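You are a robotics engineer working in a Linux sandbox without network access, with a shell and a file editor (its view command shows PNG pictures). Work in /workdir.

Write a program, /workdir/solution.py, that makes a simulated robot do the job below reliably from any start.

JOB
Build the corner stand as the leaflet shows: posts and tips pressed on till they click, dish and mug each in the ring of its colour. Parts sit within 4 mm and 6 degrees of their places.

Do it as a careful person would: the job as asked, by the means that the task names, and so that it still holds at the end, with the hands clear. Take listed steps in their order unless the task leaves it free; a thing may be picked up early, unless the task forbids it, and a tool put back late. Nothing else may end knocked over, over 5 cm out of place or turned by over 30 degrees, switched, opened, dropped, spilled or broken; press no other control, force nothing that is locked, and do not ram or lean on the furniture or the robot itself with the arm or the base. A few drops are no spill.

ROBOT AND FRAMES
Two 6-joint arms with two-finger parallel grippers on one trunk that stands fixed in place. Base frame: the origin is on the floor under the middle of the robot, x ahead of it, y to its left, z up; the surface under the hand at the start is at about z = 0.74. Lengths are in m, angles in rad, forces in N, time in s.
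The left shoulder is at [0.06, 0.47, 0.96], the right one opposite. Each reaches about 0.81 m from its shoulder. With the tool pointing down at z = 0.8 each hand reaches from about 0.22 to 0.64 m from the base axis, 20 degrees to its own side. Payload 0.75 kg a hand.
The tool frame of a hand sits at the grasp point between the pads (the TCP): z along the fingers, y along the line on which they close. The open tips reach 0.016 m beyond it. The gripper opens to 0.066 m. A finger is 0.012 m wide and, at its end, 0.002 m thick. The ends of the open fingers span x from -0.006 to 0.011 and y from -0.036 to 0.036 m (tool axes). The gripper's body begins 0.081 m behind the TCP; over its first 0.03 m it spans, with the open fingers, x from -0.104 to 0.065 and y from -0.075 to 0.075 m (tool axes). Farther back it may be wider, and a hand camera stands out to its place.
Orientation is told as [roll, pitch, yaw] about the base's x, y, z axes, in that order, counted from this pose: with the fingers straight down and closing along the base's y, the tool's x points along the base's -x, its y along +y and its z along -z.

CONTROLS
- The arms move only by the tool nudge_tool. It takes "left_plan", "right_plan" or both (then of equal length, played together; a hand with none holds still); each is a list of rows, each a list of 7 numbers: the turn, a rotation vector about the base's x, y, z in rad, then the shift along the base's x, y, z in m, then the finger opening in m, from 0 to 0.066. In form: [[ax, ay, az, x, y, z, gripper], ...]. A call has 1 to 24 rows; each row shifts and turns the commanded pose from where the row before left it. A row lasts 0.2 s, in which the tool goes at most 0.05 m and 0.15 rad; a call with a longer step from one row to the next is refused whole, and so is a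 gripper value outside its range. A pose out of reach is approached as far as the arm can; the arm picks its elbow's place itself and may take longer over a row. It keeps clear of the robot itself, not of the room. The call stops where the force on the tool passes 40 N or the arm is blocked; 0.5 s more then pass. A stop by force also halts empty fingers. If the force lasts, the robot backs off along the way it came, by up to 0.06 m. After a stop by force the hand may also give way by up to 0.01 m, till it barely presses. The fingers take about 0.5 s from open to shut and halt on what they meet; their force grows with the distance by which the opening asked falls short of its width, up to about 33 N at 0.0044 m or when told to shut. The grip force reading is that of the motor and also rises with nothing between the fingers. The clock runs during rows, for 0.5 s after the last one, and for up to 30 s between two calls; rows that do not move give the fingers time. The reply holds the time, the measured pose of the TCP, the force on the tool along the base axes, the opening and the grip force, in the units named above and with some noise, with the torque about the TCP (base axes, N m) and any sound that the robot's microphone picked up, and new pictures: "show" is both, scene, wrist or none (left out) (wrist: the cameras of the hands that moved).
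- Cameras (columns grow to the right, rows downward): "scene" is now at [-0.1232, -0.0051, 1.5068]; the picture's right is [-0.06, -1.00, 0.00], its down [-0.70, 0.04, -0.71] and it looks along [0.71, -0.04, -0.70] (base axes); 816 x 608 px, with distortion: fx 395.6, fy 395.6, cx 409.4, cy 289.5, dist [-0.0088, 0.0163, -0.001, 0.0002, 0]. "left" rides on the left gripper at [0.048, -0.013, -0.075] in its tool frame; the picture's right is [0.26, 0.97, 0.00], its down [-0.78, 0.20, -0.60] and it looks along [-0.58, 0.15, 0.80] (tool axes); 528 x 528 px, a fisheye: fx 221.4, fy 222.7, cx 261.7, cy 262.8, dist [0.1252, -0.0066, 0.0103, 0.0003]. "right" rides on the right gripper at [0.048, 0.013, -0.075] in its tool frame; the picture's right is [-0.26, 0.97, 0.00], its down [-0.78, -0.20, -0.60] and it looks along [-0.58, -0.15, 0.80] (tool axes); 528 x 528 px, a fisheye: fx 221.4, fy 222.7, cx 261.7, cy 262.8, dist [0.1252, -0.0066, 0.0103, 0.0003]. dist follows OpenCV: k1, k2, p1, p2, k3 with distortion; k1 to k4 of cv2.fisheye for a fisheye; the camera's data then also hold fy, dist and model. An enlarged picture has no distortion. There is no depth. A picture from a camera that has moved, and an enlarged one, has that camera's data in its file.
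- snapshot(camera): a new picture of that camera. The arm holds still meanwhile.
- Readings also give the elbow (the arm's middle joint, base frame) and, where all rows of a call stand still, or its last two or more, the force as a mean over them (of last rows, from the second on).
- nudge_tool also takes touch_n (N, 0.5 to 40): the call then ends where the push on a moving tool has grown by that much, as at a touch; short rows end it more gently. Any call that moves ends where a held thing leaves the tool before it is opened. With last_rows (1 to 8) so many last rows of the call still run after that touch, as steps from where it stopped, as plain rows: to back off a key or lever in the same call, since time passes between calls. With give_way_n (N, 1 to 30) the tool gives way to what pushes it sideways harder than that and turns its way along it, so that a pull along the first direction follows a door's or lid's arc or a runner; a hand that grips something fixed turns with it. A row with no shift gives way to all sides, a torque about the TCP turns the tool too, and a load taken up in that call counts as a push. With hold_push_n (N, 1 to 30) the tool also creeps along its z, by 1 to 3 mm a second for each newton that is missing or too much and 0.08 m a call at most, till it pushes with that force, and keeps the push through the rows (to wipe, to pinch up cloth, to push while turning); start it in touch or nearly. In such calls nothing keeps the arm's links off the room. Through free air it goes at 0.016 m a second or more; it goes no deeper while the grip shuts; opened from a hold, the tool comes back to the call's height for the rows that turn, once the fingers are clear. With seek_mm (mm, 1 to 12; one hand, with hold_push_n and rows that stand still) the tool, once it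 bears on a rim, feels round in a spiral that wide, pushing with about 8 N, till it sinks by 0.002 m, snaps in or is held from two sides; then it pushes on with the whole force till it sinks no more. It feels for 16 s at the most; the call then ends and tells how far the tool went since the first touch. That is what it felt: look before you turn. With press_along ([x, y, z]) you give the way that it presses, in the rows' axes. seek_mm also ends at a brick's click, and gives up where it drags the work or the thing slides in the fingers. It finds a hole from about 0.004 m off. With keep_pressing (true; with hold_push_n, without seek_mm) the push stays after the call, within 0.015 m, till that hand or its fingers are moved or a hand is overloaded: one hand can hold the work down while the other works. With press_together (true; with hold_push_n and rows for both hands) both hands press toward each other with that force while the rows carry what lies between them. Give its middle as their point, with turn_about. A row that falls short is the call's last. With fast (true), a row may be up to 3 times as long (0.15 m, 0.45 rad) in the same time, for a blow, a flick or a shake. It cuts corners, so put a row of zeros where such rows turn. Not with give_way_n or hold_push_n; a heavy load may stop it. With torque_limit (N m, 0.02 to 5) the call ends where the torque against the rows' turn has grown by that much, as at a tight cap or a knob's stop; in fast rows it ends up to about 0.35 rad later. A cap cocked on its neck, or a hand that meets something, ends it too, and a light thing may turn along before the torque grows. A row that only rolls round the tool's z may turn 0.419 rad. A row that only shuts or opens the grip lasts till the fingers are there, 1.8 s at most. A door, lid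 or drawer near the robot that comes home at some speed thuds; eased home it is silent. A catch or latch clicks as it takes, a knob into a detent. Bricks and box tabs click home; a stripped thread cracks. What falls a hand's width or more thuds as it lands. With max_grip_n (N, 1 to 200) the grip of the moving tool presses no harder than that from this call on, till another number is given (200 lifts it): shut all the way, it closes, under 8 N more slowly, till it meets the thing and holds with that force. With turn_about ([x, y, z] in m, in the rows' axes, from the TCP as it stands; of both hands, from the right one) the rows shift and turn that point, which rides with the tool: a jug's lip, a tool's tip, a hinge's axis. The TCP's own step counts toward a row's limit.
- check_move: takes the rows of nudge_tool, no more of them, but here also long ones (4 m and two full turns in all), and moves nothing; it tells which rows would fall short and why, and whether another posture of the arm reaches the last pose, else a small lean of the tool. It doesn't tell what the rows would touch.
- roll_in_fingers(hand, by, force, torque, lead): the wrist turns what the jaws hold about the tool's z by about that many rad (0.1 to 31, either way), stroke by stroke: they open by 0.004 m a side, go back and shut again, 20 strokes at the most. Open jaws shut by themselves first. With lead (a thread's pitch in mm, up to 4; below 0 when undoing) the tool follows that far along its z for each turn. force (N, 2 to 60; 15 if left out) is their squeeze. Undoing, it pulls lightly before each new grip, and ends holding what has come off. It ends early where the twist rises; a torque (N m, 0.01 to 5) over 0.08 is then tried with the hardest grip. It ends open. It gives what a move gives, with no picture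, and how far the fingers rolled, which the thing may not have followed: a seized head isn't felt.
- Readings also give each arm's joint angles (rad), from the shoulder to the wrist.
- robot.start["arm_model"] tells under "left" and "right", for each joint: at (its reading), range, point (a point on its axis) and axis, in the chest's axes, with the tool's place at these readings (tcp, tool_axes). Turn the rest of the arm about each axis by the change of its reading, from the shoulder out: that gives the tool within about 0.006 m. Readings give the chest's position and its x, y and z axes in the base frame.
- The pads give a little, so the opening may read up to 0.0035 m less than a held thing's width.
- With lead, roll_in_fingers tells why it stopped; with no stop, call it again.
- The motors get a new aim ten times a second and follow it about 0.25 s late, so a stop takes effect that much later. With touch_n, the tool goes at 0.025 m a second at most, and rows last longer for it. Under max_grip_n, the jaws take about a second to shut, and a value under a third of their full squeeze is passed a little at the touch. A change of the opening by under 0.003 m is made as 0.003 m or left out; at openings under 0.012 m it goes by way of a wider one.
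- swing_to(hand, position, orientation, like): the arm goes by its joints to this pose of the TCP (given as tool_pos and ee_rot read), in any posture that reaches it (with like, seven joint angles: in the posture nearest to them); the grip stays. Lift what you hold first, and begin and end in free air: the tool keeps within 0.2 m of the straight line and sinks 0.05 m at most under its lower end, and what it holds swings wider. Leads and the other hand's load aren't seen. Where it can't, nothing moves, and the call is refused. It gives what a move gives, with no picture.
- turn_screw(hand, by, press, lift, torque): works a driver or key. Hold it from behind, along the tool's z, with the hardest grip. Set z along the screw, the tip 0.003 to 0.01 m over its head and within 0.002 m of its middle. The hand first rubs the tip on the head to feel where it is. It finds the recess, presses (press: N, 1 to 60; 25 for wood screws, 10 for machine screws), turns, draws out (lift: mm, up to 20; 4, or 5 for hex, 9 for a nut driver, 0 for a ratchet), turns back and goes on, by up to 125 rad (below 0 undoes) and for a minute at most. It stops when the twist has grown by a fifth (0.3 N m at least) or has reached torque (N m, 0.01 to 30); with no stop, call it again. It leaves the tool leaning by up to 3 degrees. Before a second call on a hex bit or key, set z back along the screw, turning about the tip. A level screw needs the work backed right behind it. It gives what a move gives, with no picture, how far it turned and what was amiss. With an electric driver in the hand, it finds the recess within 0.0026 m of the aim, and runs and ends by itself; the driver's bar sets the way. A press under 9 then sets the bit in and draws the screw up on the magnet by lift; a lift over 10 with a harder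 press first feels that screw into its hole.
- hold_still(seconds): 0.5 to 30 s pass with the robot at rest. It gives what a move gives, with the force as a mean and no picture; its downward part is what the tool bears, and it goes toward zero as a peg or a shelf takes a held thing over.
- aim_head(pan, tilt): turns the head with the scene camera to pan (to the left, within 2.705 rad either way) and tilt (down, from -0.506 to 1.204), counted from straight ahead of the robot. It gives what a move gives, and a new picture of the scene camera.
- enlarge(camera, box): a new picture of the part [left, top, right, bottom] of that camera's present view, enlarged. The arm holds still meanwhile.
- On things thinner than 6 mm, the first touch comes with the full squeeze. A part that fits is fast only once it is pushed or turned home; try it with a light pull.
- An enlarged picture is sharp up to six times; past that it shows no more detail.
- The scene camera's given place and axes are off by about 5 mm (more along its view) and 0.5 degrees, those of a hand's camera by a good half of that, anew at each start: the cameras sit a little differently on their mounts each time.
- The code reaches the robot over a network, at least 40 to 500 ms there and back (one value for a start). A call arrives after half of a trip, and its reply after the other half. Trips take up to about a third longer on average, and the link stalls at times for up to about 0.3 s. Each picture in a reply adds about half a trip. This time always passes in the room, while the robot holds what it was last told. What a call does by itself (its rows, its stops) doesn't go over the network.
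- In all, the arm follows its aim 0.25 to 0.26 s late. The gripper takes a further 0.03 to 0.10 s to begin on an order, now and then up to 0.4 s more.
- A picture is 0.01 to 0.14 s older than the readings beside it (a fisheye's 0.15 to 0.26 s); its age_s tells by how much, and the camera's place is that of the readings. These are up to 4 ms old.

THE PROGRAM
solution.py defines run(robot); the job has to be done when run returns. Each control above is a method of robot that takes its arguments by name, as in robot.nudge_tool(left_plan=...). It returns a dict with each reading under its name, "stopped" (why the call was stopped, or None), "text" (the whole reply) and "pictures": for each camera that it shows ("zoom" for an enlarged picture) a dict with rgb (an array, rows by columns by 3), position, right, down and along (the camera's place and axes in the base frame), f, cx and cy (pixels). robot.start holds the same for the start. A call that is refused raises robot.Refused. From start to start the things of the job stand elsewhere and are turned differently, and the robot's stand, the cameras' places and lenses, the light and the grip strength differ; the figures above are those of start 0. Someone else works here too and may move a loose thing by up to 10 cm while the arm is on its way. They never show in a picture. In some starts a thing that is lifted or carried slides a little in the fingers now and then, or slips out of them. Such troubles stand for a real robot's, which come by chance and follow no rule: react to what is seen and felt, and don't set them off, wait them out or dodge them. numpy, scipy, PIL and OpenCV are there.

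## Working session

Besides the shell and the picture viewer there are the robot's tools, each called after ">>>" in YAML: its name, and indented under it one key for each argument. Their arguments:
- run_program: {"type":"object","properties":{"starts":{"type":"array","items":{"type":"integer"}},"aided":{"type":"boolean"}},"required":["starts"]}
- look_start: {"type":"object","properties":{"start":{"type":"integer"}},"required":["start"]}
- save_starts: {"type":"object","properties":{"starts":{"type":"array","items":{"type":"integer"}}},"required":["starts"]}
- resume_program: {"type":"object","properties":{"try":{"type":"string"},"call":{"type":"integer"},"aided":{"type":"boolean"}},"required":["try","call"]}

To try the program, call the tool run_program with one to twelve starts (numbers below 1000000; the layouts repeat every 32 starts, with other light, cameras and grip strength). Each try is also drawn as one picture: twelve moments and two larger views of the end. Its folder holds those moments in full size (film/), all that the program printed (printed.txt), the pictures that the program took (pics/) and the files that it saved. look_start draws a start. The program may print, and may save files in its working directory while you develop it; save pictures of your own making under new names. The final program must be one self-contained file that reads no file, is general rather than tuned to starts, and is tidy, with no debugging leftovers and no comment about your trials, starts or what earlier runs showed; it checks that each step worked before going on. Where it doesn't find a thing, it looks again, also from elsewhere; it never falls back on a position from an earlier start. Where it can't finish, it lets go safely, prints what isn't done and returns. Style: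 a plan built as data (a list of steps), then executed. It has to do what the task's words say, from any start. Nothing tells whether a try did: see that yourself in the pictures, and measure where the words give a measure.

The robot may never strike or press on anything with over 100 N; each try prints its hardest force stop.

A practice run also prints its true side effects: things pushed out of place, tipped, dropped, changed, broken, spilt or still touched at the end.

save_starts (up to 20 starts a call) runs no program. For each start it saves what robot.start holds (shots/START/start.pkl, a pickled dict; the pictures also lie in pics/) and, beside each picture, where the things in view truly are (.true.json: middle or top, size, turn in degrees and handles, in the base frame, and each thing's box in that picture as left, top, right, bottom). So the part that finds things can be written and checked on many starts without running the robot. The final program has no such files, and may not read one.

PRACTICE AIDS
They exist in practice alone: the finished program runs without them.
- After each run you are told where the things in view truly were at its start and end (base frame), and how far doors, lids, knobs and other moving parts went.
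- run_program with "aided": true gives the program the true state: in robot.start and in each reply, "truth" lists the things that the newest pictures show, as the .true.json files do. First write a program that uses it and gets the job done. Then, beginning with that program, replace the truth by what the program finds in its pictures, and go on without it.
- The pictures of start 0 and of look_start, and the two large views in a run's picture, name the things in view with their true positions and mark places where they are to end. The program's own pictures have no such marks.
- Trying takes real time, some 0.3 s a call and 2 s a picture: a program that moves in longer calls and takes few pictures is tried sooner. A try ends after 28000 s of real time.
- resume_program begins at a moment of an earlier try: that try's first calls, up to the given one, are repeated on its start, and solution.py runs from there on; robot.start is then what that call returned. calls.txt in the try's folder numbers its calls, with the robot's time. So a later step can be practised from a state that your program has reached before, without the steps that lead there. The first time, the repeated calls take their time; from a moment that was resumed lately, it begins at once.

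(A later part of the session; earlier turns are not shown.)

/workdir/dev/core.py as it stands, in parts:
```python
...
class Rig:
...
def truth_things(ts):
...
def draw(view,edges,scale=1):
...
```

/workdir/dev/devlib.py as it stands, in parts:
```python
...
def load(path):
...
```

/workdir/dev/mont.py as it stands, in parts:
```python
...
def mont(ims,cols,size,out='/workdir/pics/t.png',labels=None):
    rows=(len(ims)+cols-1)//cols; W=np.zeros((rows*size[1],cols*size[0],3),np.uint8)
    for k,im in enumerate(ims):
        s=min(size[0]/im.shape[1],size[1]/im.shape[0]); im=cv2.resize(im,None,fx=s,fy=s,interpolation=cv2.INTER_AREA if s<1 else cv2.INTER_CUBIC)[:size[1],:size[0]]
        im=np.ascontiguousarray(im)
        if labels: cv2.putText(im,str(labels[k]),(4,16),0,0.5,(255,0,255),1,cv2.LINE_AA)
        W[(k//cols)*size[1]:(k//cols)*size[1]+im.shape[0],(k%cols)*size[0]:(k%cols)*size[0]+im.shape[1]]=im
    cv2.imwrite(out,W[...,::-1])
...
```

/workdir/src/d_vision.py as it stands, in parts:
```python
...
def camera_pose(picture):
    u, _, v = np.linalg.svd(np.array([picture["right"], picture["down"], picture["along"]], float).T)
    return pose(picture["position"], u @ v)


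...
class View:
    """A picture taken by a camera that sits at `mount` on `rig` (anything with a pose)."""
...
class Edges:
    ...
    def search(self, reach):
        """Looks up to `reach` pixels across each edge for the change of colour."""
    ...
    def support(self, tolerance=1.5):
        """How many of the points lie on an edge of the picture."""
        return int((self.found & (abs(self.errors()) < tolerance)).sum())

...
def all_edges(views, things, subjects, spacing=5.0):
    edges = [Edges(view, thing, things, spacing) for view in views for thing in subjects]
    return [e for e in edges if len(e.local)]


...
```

```bash
cd /workdir && cat dev/exp.py dev/devlib.py dev/t7.py dev/mont.py dev/show.py solution.py; ls runs runs/014_start7 runs/014_start7/pics | head -80
```

```text
from core import *
class X:
    def __init__(s,robot,*orig):
        s.robot=robot=Rec(robot); now=robot.start; s.k=0
        if orig:
            print('resumed keys',list(now.keys())); robot.start=pickle.load(open(f'/workdir/shots/{orig[0]}/start.pkl','rb'))
        s.arms={h:Arm(robot,h) for h in('left','right')}
        if orig:
            r=robot.hold_still(seconds=0.5)
            for a in s.arms.values(): a.read(r); a.aim=a.joints; a.opening=min(a.gap,0.066)
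    def begin(s):
        for a in s.arms.values(): s.park(a)
        r=s.robot.snapshot(camera='scene'); s.parts=truth_things(r['truth'])
        s.head=Rig(camera_pose(r['pictures']['scene'])); s.head0=s.head.pose.copy()
        v=View(r['pictures']['scene'],s.head); sub=[t for t in s.parts if t.kind not in('table','tray')]
        lock_rig(v,s.things,sub,12); fit([v],s.things,sub,{s.head:spread(0.005,0.01)},(5,4,3)); s.scene=v
    @property
    def things(s): return s.parts+[x for a in s.arms.values() for x in (a.hand,a.links)]
    def all(s,k): return [t for t in s.parts if t.kind==k]
    def park(s,a):
        p=[0.3,0.42*a.side,1.05]; a.move(pose(p,hand_axes(a.heading(p),0)))
    def box(s,v,pts,minw=88):
        u=v.project(np.array(pts)); lo,hi=u.min(0),u.max(0); asp=v.size/v.size[0]
        w=min(max(((hi-lo)/asp).max()*1.15+10,minw),v.size[0]); c=np.clip((lo+hi)/2,w*asp/2,v.size-w*asp/2)
        return [int(x) for x in (*(c-w*asp/2),*(c+w*asp/2))]
    def hview(s,a,pts=None):
        if pts is None: r=s.robot.snapshot(camera=a.name); return View(r['pictures'][a.name],a.hand,a.mount)
        v=View(s.robot.start['pictures'][a.name],a.hand,a.mount)
        r=s.robot.enlarge(camera=a.name,box=s.box(v,pts)); return View(r['pictures']['zoom'],a.hand,a.mount)
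    def sview(s,pts):
        r=s.robot.enlarge(camera='scene',box=s.box(s.scene,pts,136)); return View(r['pictures']['zoom'],s.head)
    def save(s,views,E,tag):
        for v in views:
            s.k+=1; cv2.imwrite(f'dbg{s.k:03d}_{tag}.jpg',draw(v,E)[...,::-1])
    def locate(s,a,radius=30,tag='loc'):
        v=s.hview(a); near=[t for t in s.parts if t.kind not in('table','tray') and norm(t.centre-v.eye)<0.33 and not t.holder]
        before=a.pose; D=a.doubt(); lock_rig(v,s.things,near,radius)
        E,C=fit([v],s.things,near,{a.hand:D},(10,8,6,4,3),{a.hand:twist_between(before,a.pose)}); a.learn(C[a.hand]+spread(0.001,0.005)*0.3)
        print(tag,'%.2f'%(sum(e.support() for e in E)/sum(len(e.local) for e in E)),mm(twist_between(before,a.pose))); s.save([v],E,tag)
    def truth(s,r,name,near):
        ts=[t for t in r.get('truth',[]) if t['name']==name]
        t=min(ts,key=lambda t:norm(np.array(t['centre'])-near)) if ts else None
        return t and (t['centre'],t['tilt'])
def mm(t): return (np.array(t)*[1e3,1e3,1e3,57.3,57.3,57.3][:len(t)]).round(1)
def say(tag,a):
    r=a.reply; extra=[l for l in r['text'].split('\n') if not l.startswith(('left_','right_','time','chest','head','left joints','right joints'))]
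    print(tag,'t',r['time'],'F',a.reading('ft_force'),'T',a.reading('torque'),'gap',a.gap,a.reading('gripper_force'),'|',r['stopped'],extra)
import numpy as np, pickle, json, os
from scipy.spatial.transform import Rotation as Rot
np.set_printoptions(precision=4, suppress=True, linewidth=170)
R0 = np.diag([-1.0, 1.0, -1.0])
def rv(v): return Rot.from_rotvec(v).as_matrix()
def lg(R): return Rot.from_matrix(R).as_rotvec()
def rx(a): return rv([a,0,0])
def ry(a): return rv([0,a,0])
def rz(a): return rv([0,0,a])
def from_rpy(e): return Rot.from_euler('xyz', e).as_matrix() @ R0
def to_rpy(R): return Rot.from_matrix(R @ R0).as_euler('xyz')
SIDE = {'left':1, 'right':-1}
def fk(hand, q, frames=False):
    s = SIDE[hand]; p = np.array([0.06, 0.47*s, 0.96]); pts=[]; axs=[]
    pts.append(p.copy()); axs.append(np.array([0,0,-s*1.0]))
    R = rz(-s*q[0]); pts.append(p.copy()); axs.append(R[:,1])
    R = R @ ry(q[1]); p = p + R @ [0.05955,0,0.3]; pts.append(p.copy()); axs.append(R[:,1])
    R = R @ ry(q[2]-np.pi/2); p = p + R @ [0.3,0,0]; pts.append(p.copy()); axs.append(-s*R[:,0])
    R = R @ rx(-s*q[3]); pts.append(p.copy()); axs.append(R[:,1])
    R = R @ ry(q[4]); pts.append(p.copy()); axs.append(-s*R[:,0])
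    R = R @ rx(-s*q[5]); p = p + R @ [0.1997,0,0]
    R = R @ np.array([[0,0,1.],[0,1,0],[-1,0,0]])
    if frames: return p, R, np.array(pts), np.array(axs)
    return p, R
def jac(hand, q):
    p,R,pts,axs = fk(hand,q,True)
    return np.vstack([np.cross(axs, p-pts).T, axs.T])
def ik(hand, p, R, q):
    q = np.array(q, float)
    for _ in range(60):
        p0,Rr = fk(hand,q); e = np.r_[p-p0, lg(R@Rr.T)]
        if np.abs(e).max()<1e-7: break
        J = jac(hand,q); dq = np.linalg.solve(J.T@J+1e-6*np.eye(6), J.T@e)
        q += dq*min(1,0.3/np.abs(dq).max())
    return q
def joints(r, hand): return np.delete(np.array(r[hand+'_joint angles']),2)
def pose(r, hand): return np.array(r[hand+'_tool_pos']), from_rpy(r[hand+'_ee_rot'])
def lean_rot(az, tilt, roll=0.0): return rz(az) @ ry(-tilt) @ R0 @ rz(roll)
class Cam:
    def __init__(s, d):
        s.p = np.array(d['position'],float); s.R = np.array([d['right'],d['down'],d['along']],float)
        u,_,v = np.linalg.svd(s.R); s.R = u@v
        s.f = np.array([d['f'], d.get('fy', d['f'])]); s.c = np.array([d['cx'], d['cy']])
        s.k = d.get('dist'); s.model = d.get('model'); s.rgb = d.get('rgb')
    def moved(s, dp, dw):
        import copy; c = copy.copy(s); c.p = s.p+dp; c.R = s.R @ rv(dw).T; return c
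    def proj(s, P):
        X = (np.asarray(P)-s.p) @ s.R.T
        if s.model=='fisheye':
            r = np.hypot(X[...,0],X[...,1]); t = np.arctan2(r,X[...,2]); t2=t*t; k=s.k
            td = t*(1+t2*(k[0]+t2*(k[1]+t2*(k[2]+t2*k[3]))))
            xy = X[...,:2]*(td/np.maximum(r,1e-9))[...,None]
        else:
            xy = X[...,:2]/X[...,2:]
            if s.model=='radial':
                k=s.k; x,y=xy[...,0],xy[...,1]; r2=x*x+y*y; g=1+r2*(k[0]+r2*(k[1]+r2*k[4]))
                xy=np.stack([x*g+2*k[2]*x*y+k[3]*(r2+2*x*x), y*g+k[2]*(r2+2*y*y)+2*k[3]*x*y],-1)
        return xy*s.f+s.c
    def ray(s, uv):
        xy=(np.asarray(uv,float)-s.c)/s.f
        if s.model=='fisheye':
            td=np.hypot(xy[...,0],xy[...,1]); t=td.copy(); k=s.k
            for _ in range(20):
                t2=t*t; t=t-(t*(1+t2*(k[0]+t2*(k[1]+t2*(k[2]+t2*k[3]))))-td)/(1+t2*(3*k[0]+t2*(5*k[1]+t2*(7*k[2]+9*t2*k[3]))))
            X=np.concatenate([xy*(np.sin(t)/np.maximum(td,1e-9))[...,None],np.cos(t)[...,None]],-1)
        else:
            if s.model=='radial':
                k=s.k; u=xy.copy()
                for _ in range(8):
                    x,y=u[...,0],u[...,1]; r2=x*x+y*y; g=1+r2*(k[0]+r2*(k[1]+r2*k[4]))
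                    u=u+xy-np.stack([x*g+2*k[2]*x*y+k[3]*(r2+2*x*x), y*g+k[2]*(r2+2*y*y)+2*k[3]*x*y],-1)
                xy=u
            X=np.concatenate([xy,np.ones_like(xy[...,:1])],-1); X/=np.linalg.norm(X,axis=-1,keepdims=True)
        return X@s.R
    def onz(s, uv, z):
        d=s.ray(uv); return s.p+d*((z-s.p[2])/d[...,2:])
class Rec:
    """wraps the robot and logs calls + replies (pictures as png bytes)"""
    def __init__(s, robot, name='log.pkl'):
        s._r=robot; s.start=robot.start; s.Refused=robot.Refused; s._f=open(name,'wb'); s.n=0
        s._put('start',{},robot.start)
    def _put(s,name,kw,r):
        import cv2
        r=dict(r); r['pictures']={k:{**v,'rgb':cv2.imencode('.jpg',v['rgb'],[1,97])[1]} for k,v in r.get('pictures',{}).items()}
        pickle.dump((name,kw,r),s._f); s._f.flush()
    def __getattr__(s,name):
        def call(**kw):
            r=getattr(s._r,name)(**kw); s.n+=1; s._put(name,kw,r); return r
        return call
def load(path):
    import cv2
    out=[]
    with open(path,'rb') as f:
        while True:
            try: n,kw,r=pickle.load(f)
            except EOFError: break
            for v in r['pictures'].values(): v['rgb']=cv2.imdecode(v['rgb'],1)
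            out.append((n,kw,r))
    return out
def corners(t):
    c=np.array(t['centre']); s=np.array(t['size'])/2
    g=np.array([[a,b,d] for a in(-1,1) for b in(-1,1) for d in(-1,1)])*s
    return c+g@rz(np.radians(t['yaw'])).T
def box_pnp(cam, things, shape):
    from scipy.optimize import least_squares
    ts=[t for t in things if 'box' in t and t['tilt']==0 and 'tray' not in t['name'] and min(t['box'][:2])>0 and t['box'][2]<shape[1]-1 and t['box'][3]<shape[0]-1]
    if len(ts)<3: return None
    C=np.array([corners(t) for t in ts]); B=np.array([t['box'] for t in ts],float)
    def res(x):
        uv=cam.moved(x[:3],x[3:]).proj(C)
        return (np.concatenate([uv.min(1),uv.max(1)],1)-B).ravel()
    o=least_squares(res,np.zeros(6),loss='soft_l1',x_scale=0.01)
    return o.x, np.sqrt(np.mean(o.fun**2)), len(ts), o.fun.reshape(-1,4).mean(0)
class RawArm:
    def __init__(s, robot, hand):
        s.robot, s.h = robot, hand; s.r = robot.start; s.p, s.R = pose(s.r, hand); s.g = s.r[hand+'_finger_gap']; s.g=min(s.g,0.066)
        s.qc = ik(hand, s.p, s.R, joints(s.r, hand))
    def to(s, p, R, g=None, n=None, step=0.04, still=0, **kw):
        if g is not None: s.g = g
        d = np.array(p)-s.p; w = lg(R@s.R.T)
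        n = n or max(1,int(np.ceil(max(np.linalg.norm(d)/step, np.linalg.norm(w)/0.13))))
        rows=[[*map(float,w/n),*map(float,d/n),float(s.g)]]*n+[[0,0,0,0,0,0,float(s.g)]]*still
        for i in range(0,len(rows),24):
            s.r = s.robot.nudge_tool(**{s.h+'_plan':rows[i:i+24]}, **kw)
        s.p, s.R = np.array(p,float), R; s.qc = ik(s.h, s.p, s.R, joints(s.r, s.h))
        return s.r
    def q(s):
        p,R = pose(s.r,s.h); return ik(s.h,p,R,joints(s.r,s.h))
def az_to(hand,p): return np.arctan2(p[1]-0.47*SIDE[hand], p[0]-0.06)
import sys; sys.path.insert(0,'/workdir/dev')
from core import *
from scipy.optimize import least_squares
def corners(P,gap,s):
    zt,x0,x1,y0,y1,X0,X1,Y0,Y1=P
    return np.array([[X1,s*(gap/2+Y1),-0.02],[x1,s*(gap/2+y1),zt],[x1,s*(gap/2+y0),zt],[x0,s*(gap/2+y0),zt],[X0,s*(gap/2+Y0),-0.02],[x0,s*(gap/2+y1),zt],[X0,s*(gap/2+Y1),-0.02],[X1,s*(gap/2+Y0),-0.02]])
def tips(P,gap):
    return Thing('f',np.eye(4),[Block(corners(P,gap,s),'finger',[corners(P,gap,s)[:5]]) for s in(-1,1)])
back=Thing('b',np.eye(4),[box((-5,5),(-5,5),(0.3,0.4),'paper')])
cams=[]
for s in range(32):
    st=pickle.load(open(f'/workdir/shots/{s}/start.pkl','rb'))
    class R: start=st
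    L=load(f'/workdir/runs/014_start{s}/log.pkl') if os.path.exists(f'/workdir/runs/014_start{s}') else None
    for h,ii in(('left',(8,11)),('right',(18,21))):
        a=Arm(R,h); rig=Rig(a.mount.copy()); pics=[(View(st['pictures'][h],rig),0.066)]
        if L: pics+=[(View(L[i][2]['pictures'][h],rig),L[i-1][2][h+'_finger_gap']) for i in ii]
        cams.append((s,h,a.mount,rig,pics))
P=np.array([15.5,-1.9,8.2,0.5,1.5,-14.6,16,4,15.4])*1e-3
for rd,reach in enumerate((4,4,3,3,3,3,3)):
    H=np.diag(1/np.array([1e-6]+[0.003]*8)**2)
    if rd in(0,3):
        for s,h,m0,rig,pics in cams: rig.pose=m0.copy(); t=tips(P,0.066); hunt([v for v,g in pics],[t,back],[t],rig,spread(0.003,0.004))
    pass; g=np.zeros(9); tot=[0,0]
    for s,h,m0,rig,pics in cams:
        Js=[];Jg=[];W=[];er=[]
        for v,gap in pics:
            t=tips(P,gap); e=Edges(v,t,[t,back],3)
            if not len(e.local): continue
            e.search(reach); base=v.project(e.local); cols=[]
            sp=max(3/v.scale_at(t.centre),0.0006); P0=np.vstack([p for so in t.solids for p,_ in so.edges(v.eye,sp)]); idx=[norm(P0-l,axis=1).argmin() for l in e.local]
            for k in range(9):
                P1=np.vstack([p for so in tips(P+1e-6*np.eye(9)[k],gap).solids for p,_ in so.edges(v.eye,sp)])
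                cols.append(((v.project(P1[idx])-base)*e.normals).sum(1)/1e-6 if len(P1)==len(P0) else 0*base[:,0])
            r=e.errors(); Jg.append(np.array(cols).T); Js.append(e.slopes([rig])); er.append(r); W.append(e.found/(1+(r/(0.4*reach))**2)**2); tot[0]+=len(r); tot[1]+=e.support(1.0)
        Js,Jg,w,er=np.vstack(Js),np.vstack(Jg),np.concatenate(W),np.concatenate(er)
        F=inv(spread(0.003,0.004))*4; A=Js.T@(w[:,None]*Js)+F; b=Js.T@(w*er)-F@twist_between(m0,rig.pose); B=Js.T@(w[:,None]*Jg); Ai=inv(A)
        H+=Jg.T@(w[:,None]*Jg)-B.T@Ai@B; g+=Jg.T@(w*er)-B.T@Ai@b; rig.u=(Ai@b,Ai@B)
    st=np.linalg.solve(H,g); P=P+st
    for c in cams: c[3].pose=twisted(c[3].pose,c[3].u[0]-c[3].u[1]@st)
    mean=np.mean([c[3].pose[:3,3]-c[2][:3,3] for c in cams],0); P[[1,2,5,6]]-=mean[0]; P[[3,4,7,8]]+=0
    print(rd,(mean*1e3).round(2),tot,(P*1e3).round(2))
T=np.array([np.r_[m0[:3,:3].T@twist_between(m0,rig.pose)[:3]*1e3,twist_between(m0,rig.pose)[3:]*57.3] for s,h,m0,rig,pics in cams ])
print(T.mean(0),T.std(0)); print(T[:8].round(1))
ims=[]
for s,h,m0,rig,pics in cams:
    if s in(7,31) :
        v,gap=pics[2]; t=tips(P,gap); e=Edges(v,t,[t,back],3); e.search(3); ims.append(draw(v,[e],2)[340:740,230:830])
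mont(ims,4,(450,300))
import sys,cv2,numpy as np
sys.path.insert(0,'/workdir/dev')
from devlib import load
def mont(ims,cols,size,out='/workdir/pics/t.png',labels=None):
    rows=(len(ims)+cols-1)//cols; W=np.zeros((rows*size[1],cols*size[0],3),np.uint8)
    for k,im in enumerate(ims):
        s=min(size[0]/im.shape[1],size[1]/im.shape[0]); im=cv2.resize(im,None,fx=s,fy=s,interpolation=cv2.INTER_AREA if s<1 else cv2.INTER_CUBIC)[:size[1],:size[0]]
        im=np.ascontiguousarray(im)
        if labels: cv2.putText(im,str(labels[k]),(4,16),0,0.5,(255,0,255),1,cv2.LINE_AA)
        W[(k//cols)*size[1]:(k//cols)*size[1]+im.shape[0],(k%cols)*size[0]:(k%cols)*size[0]+im.shape[1]]=im
    cv2.imwrite(out,W[...,::-1])
if __name__=='__main__':
    L=load(sys.argv[1]+'/log.pkl'); cols=int(sys.argv[2]); sz=int(sys.argv[3]); ims=[];lab=[]
    for i in map(int,sys.argv[4:]):
        for k,v in L[i][2]['pictures'].items(): ims.append(v['rgb']); lab.append(f'{i} {k}')
    mont(ims,cols,(sz,sz),labels=lab)
import sys,glob,cv2
sys.path.insert(0,'/workdir/dev')
from mont import mont
d=glob.glob('/workdir/runs/'+sys.argv[1]+'*')[0]; cols=int(sys.argv[2]); sz=int(sys.argv[3])
fs=[glob.glob(f'{d}/dbg{int(i):03d}_*')[0] for i in sys.argv[4:]]
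mont([cv2.imread(f)[...,::-1] for f in fs],cols,(sz,sz),labels=[f.split('/')[-1][3:-4] for f in fs])
import sys; sys.path.insert(0,'/workdir/dev')
from exp import *
def run(robot):
    x=X(robot)
    for a in x.arms.values(): x.park(a)
    eye=np.array(robot.start['pictures']['scene']['position']); d=np.array([0.48,0.03,0.76])-eye
    r=x.robot.aim_head(pan=float(np.arctan2(d[1],d[0])),tilt=float(np.arctan2(-d[2],norm(d[:2]))))
    x.head=Rig(camera_pose(r['pictures']['scene'])); x.scene=View(r['pictures']['scene'],x.head)
    for y0,y1 in((-0.45,0.08),(-0.08,0.52)):
        u=x.scene.project(np.array([[px,py,0.75] for px in(0.26,0.78) for py in(y0,y1)])); lo,hi=u.min(0),u.max(0); asp=x.scene.size/x.scene.size[0]
        w=((hi-lo)/asp).max(); c=np.clip((lo+hi)/2,w*asp/2,x.scene.size-w*asp/2)
        x.robot.enlarge(camera='scene',box=[int(v) for v in (*(c-w*asp/2),*(c+w*asp/2))])
    for a in x.arms.values():
        for p,lean in (([0.43,0.30 if a.side>0 else -0.2,0.97],0.0),([0.38,0.03*a.side,0.95],0.15)):
            a.move(pose(p,hand_axes(a.heading(p),lean))); a.grip(0.066); x.hview(a)
        a.grip(0.0); a.grip(0.0); x.hview(a); a.opening=0.066
        x.park(a)
runs:
002_start1
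004_start0
005_start0
006_start0
006_start4
006_start9
007_start0
008_start0
009_start1
009_start27
009_start7
010_start0
011_start0
012_start0
013_start0
014_start10
014_start13
014_start15
014_start18
014_start2
014_start21
014_start25
014_start3
014_start30
014_start31
014_start4
014_start7

runs/014_start7:
calls.txt
film
film.png
log.pkl
pics
printed.txt
solution.py

runs/014_start7/pics:
000_left.json
000_left.png
000_right.json
000_right.png
000_scene.json
000_scene.png
004_scene.json
004_scene.png
005_zoom.json
005_zoom.png
006_zoom.json
006_zoom.png
009_left.json
009_left.png
013_left.json
013_left.png
016_left.json
016_left.png
021_right.json
021_right.png
025_right.json
025_right.png
028_right.json
028_right.png
```

View /workdir/start0/pics/000_scene.png

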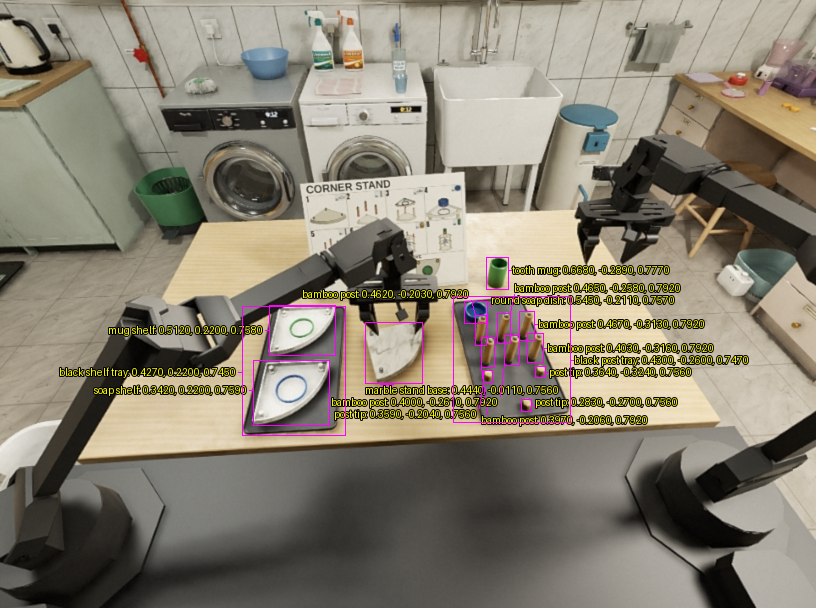

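```bash
cd /workdir && cat > dev/m1.py <<'E'
import sys; sys.path.insert(0,'/workdir/dev')
from core import *
ims=[];lab=[]
idx=int(sys.argv[1])
for s in sys.argv[2:]:
    L=load(f'/workdir/runs/014_start{s}/log.pkl')
    for k,v in L[idx][2]['pictures'].items(): ims.append(v['rgb']); lab.append(f'{s} {k} {v["rgb"].shape} f={v["f"]:.0f}')
mont(ims,3,(600,450),labels=lab)
E
python3 dev/m1.py 4 2 7 31 3 30 15
```

```text
(no output)
```

View /workdir/pics/t.png

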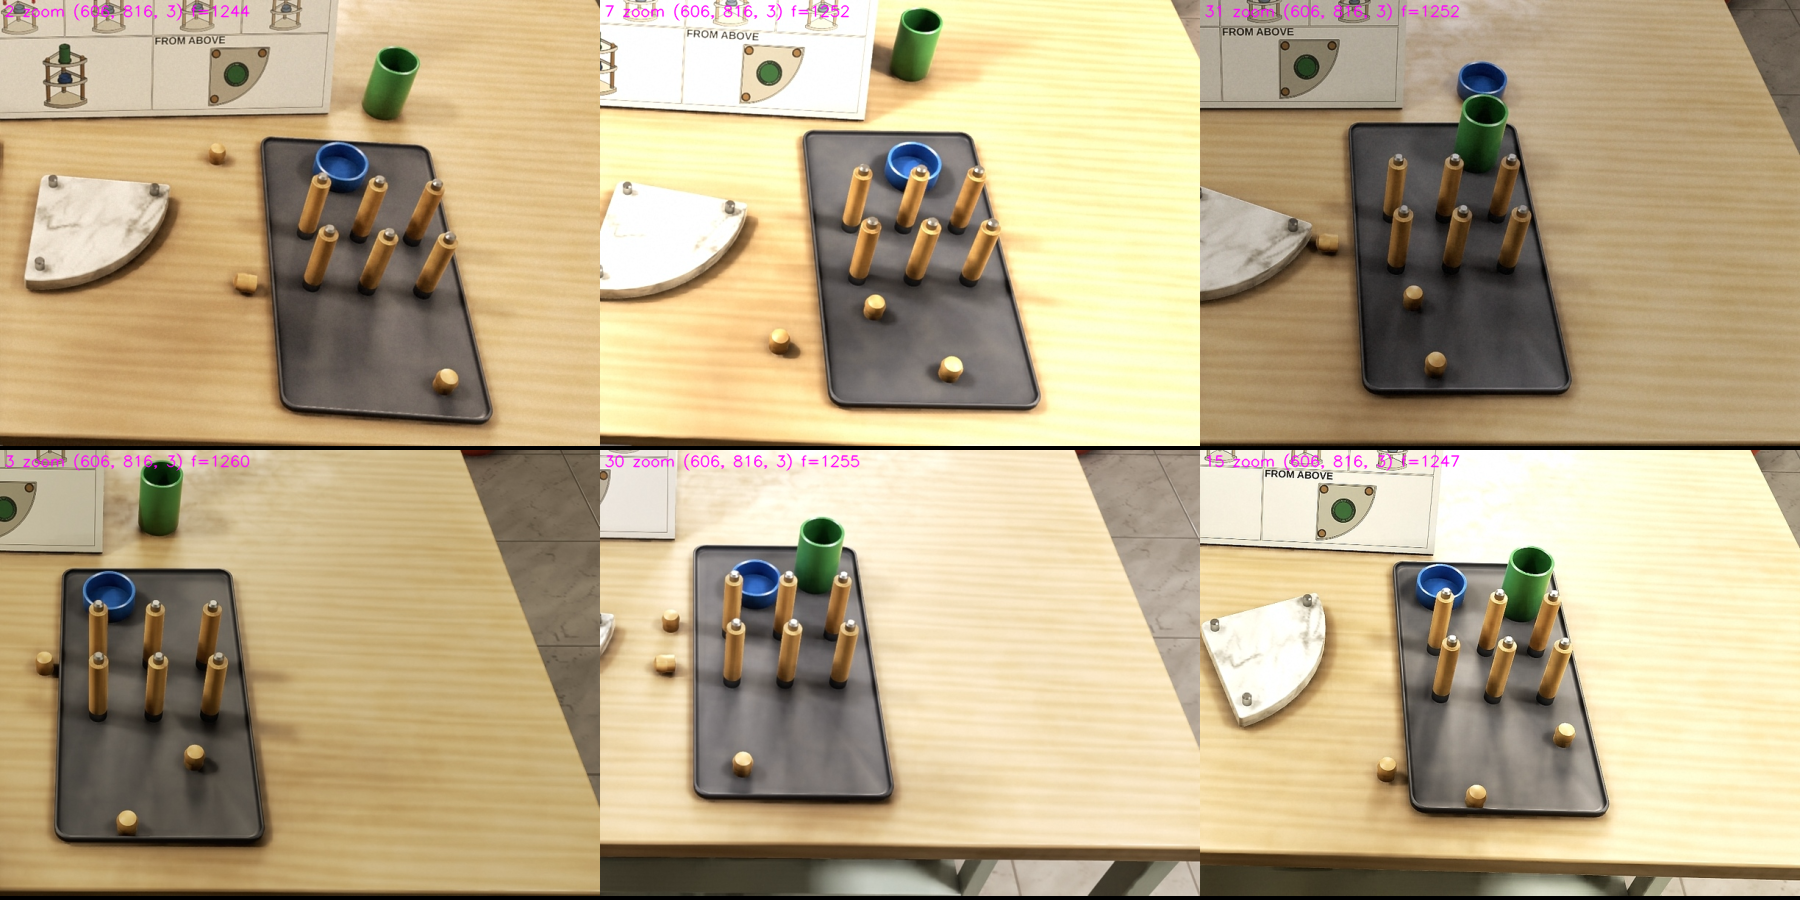

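```bash
cd /workdir && cat > dev/t9.py <<'E'
import sys,time; sys.path.insert(0,'/workdir/dev')
from core import *
def within(p): return (p[:,0]>0.22)&(p[:,0]<0.85)&(abs(p[:,1]-0.05)<0.6)&(p[:,2]>0.73)
s=7
L=load(f'/workdir/runs/014_start{s}/log.pkl'); head=Rig(camera_pose(L[3][2]['pictures']['scene']))
full=View(L[3][2]['pictures']['scene'],head)
for t in L[3][2]['truth']: print(t)
truth=truth_things(L[3][2]['truth'])
E=all_edges([full],truth,[t for t in truth if t.kind!='table'],3)
for e in E: e.search(4); print(e.thing.kind,len(e.local),e.support())
cv2.imwrite('pics/t.png',draw(full,E,2)[200:1000,300:1400,::-1])
E
python3 dev/t9.py
```

```text
{'name': 'marble stand base', 'centre': [0.429, 0.021, 0.756], 'size': [0.14, 0.14, 0.032], 'yaw': -101.0, 'tilt': 0, 'foot_top_z': [0.74, 0.772]}
{'name': 'soap shelf', 'centre': [0.352, 0.262, 0.759], 'size': [0.14, 0.14, 0.029], 'yaw': -89.0, 'tilt': 0, 'foot_top_z': [0.745, 0.774]}
{'name': 'mug shelf', 'centre': [0.522, 0.264, 0.758], 'size': [0.14, 0.14, 0.026], 'yaw': -89.0, 'tilt': 0, 'foot_top_z': [0.745, 0.771]}
{'name': 'round soap dish', 'centre': [0.542, -0.238, 0.757], 'size': [0.056, 0.056, 0.024], 'yaw': -76.0, 'tilt': 0, 'foot_top_z': [0.745, 0.769]}
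{'name': 'tooth mug', 'centre': [0.719, -0.26, 0.777], 'size': [0.048, 0.048, 0.075], 'yaw': -93.0, 'tilt': 0, 'foot_top_z': [0.74, 0.815]}
{'name': 'bamboo post', 'centre': [0.469, -0.167, 0.792], 'size': [0.018, 0.018, 0.094], 'yaw': -89.0, 'tilt': 0, 'foot_top_z': [0.745, 0.839]}
{'name': 'bamboo post', 'centre': [0.47, -0.222, 0.792], 'size': [0.018, 0.018, 0.094], 'yaw': -89.0, 'tilt': 0, 'foot_top_z': [0.745, 0.839]}
{'name': 'bamboo post', 'centre': [0.471, -0.277, 0.792], 'size': [0.018, 0.018, 0.094], 'yaw': -89.0, 'tilt': 0, 'foot_top_z': [0.745, 0.839]}
{'name': 'bamboo post', 'centre': [0.404, -0.168, 0.792], 'size': [0.018, 0.018, 0.094], 'yaw': -89.0, 'tilt': 0, 'foot_top_z': [0.745, 0.839]}
{'name': 'bamboo post', 'centre': [0.405, -0.223, 0.792], 'size': [0.018, 0.018, 0.094], 'yaw': -89.0, 'tilt': 0, 'foot_top_z': [0.745, 0.839]}
{'name': 'bamboo post', 'centre': [0.406, -0.278, 0.792], 'size': [0.018, 0.018, 0.094], 'yaw': -89.0, 'tilt': 0, 'foot_top_z': [0.745, 0.839]}
{'name': 'post tip', 'centre': [0.364, -0.18, 0.756], 'size': [0.02, 0.02, 0.022], 'yaw': -113.0, 'tilt': 0, 'foot_top_z': [0.745, 0.767]}
{'name': 'post tip', 'centre': [0.326, -0.088, 0.751], 'size': [0.02, 0.02, 0.022], 'yaw': -179.0, 'tilt': 0, 'foot_top_z': [0.74, 0.762]}
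{'name': 'post tip', 'centre': [0.299, -0.242, 0.756], 'size': [0.02, 0.02, 0.022], 'yaw': 147.0, 'tilt': 0, 'foot_top_z': [0.745, 0.767]}
{'name': 'black shelf tray', 'centre': [0.437, 0.263, 0.745], 'size': [0.19, 0.34, 0.011], 'yaw': -89.0, 'tilt': 0, 'foot_top_z': [0.74, 0.751]}
{'name': 'black post tray', 'centre': [0.435, -0.223, 0.747], 'size': [0.19, 0.34, 0.014], 'yaw': -89.0, 'tilt': 0, 'foot_top_z': [0.74, 0.754]}
base 94 19
soap shelf 58 15
mug shelf 55 5
dish 16 5
mug 15 5
post 23 1
post 34 7
post 32 5
post 23 2
post 24 1
post 30 6
tip 14 4
tip 14 3
tip 15 5
tray 39 0
tray 39 5
```

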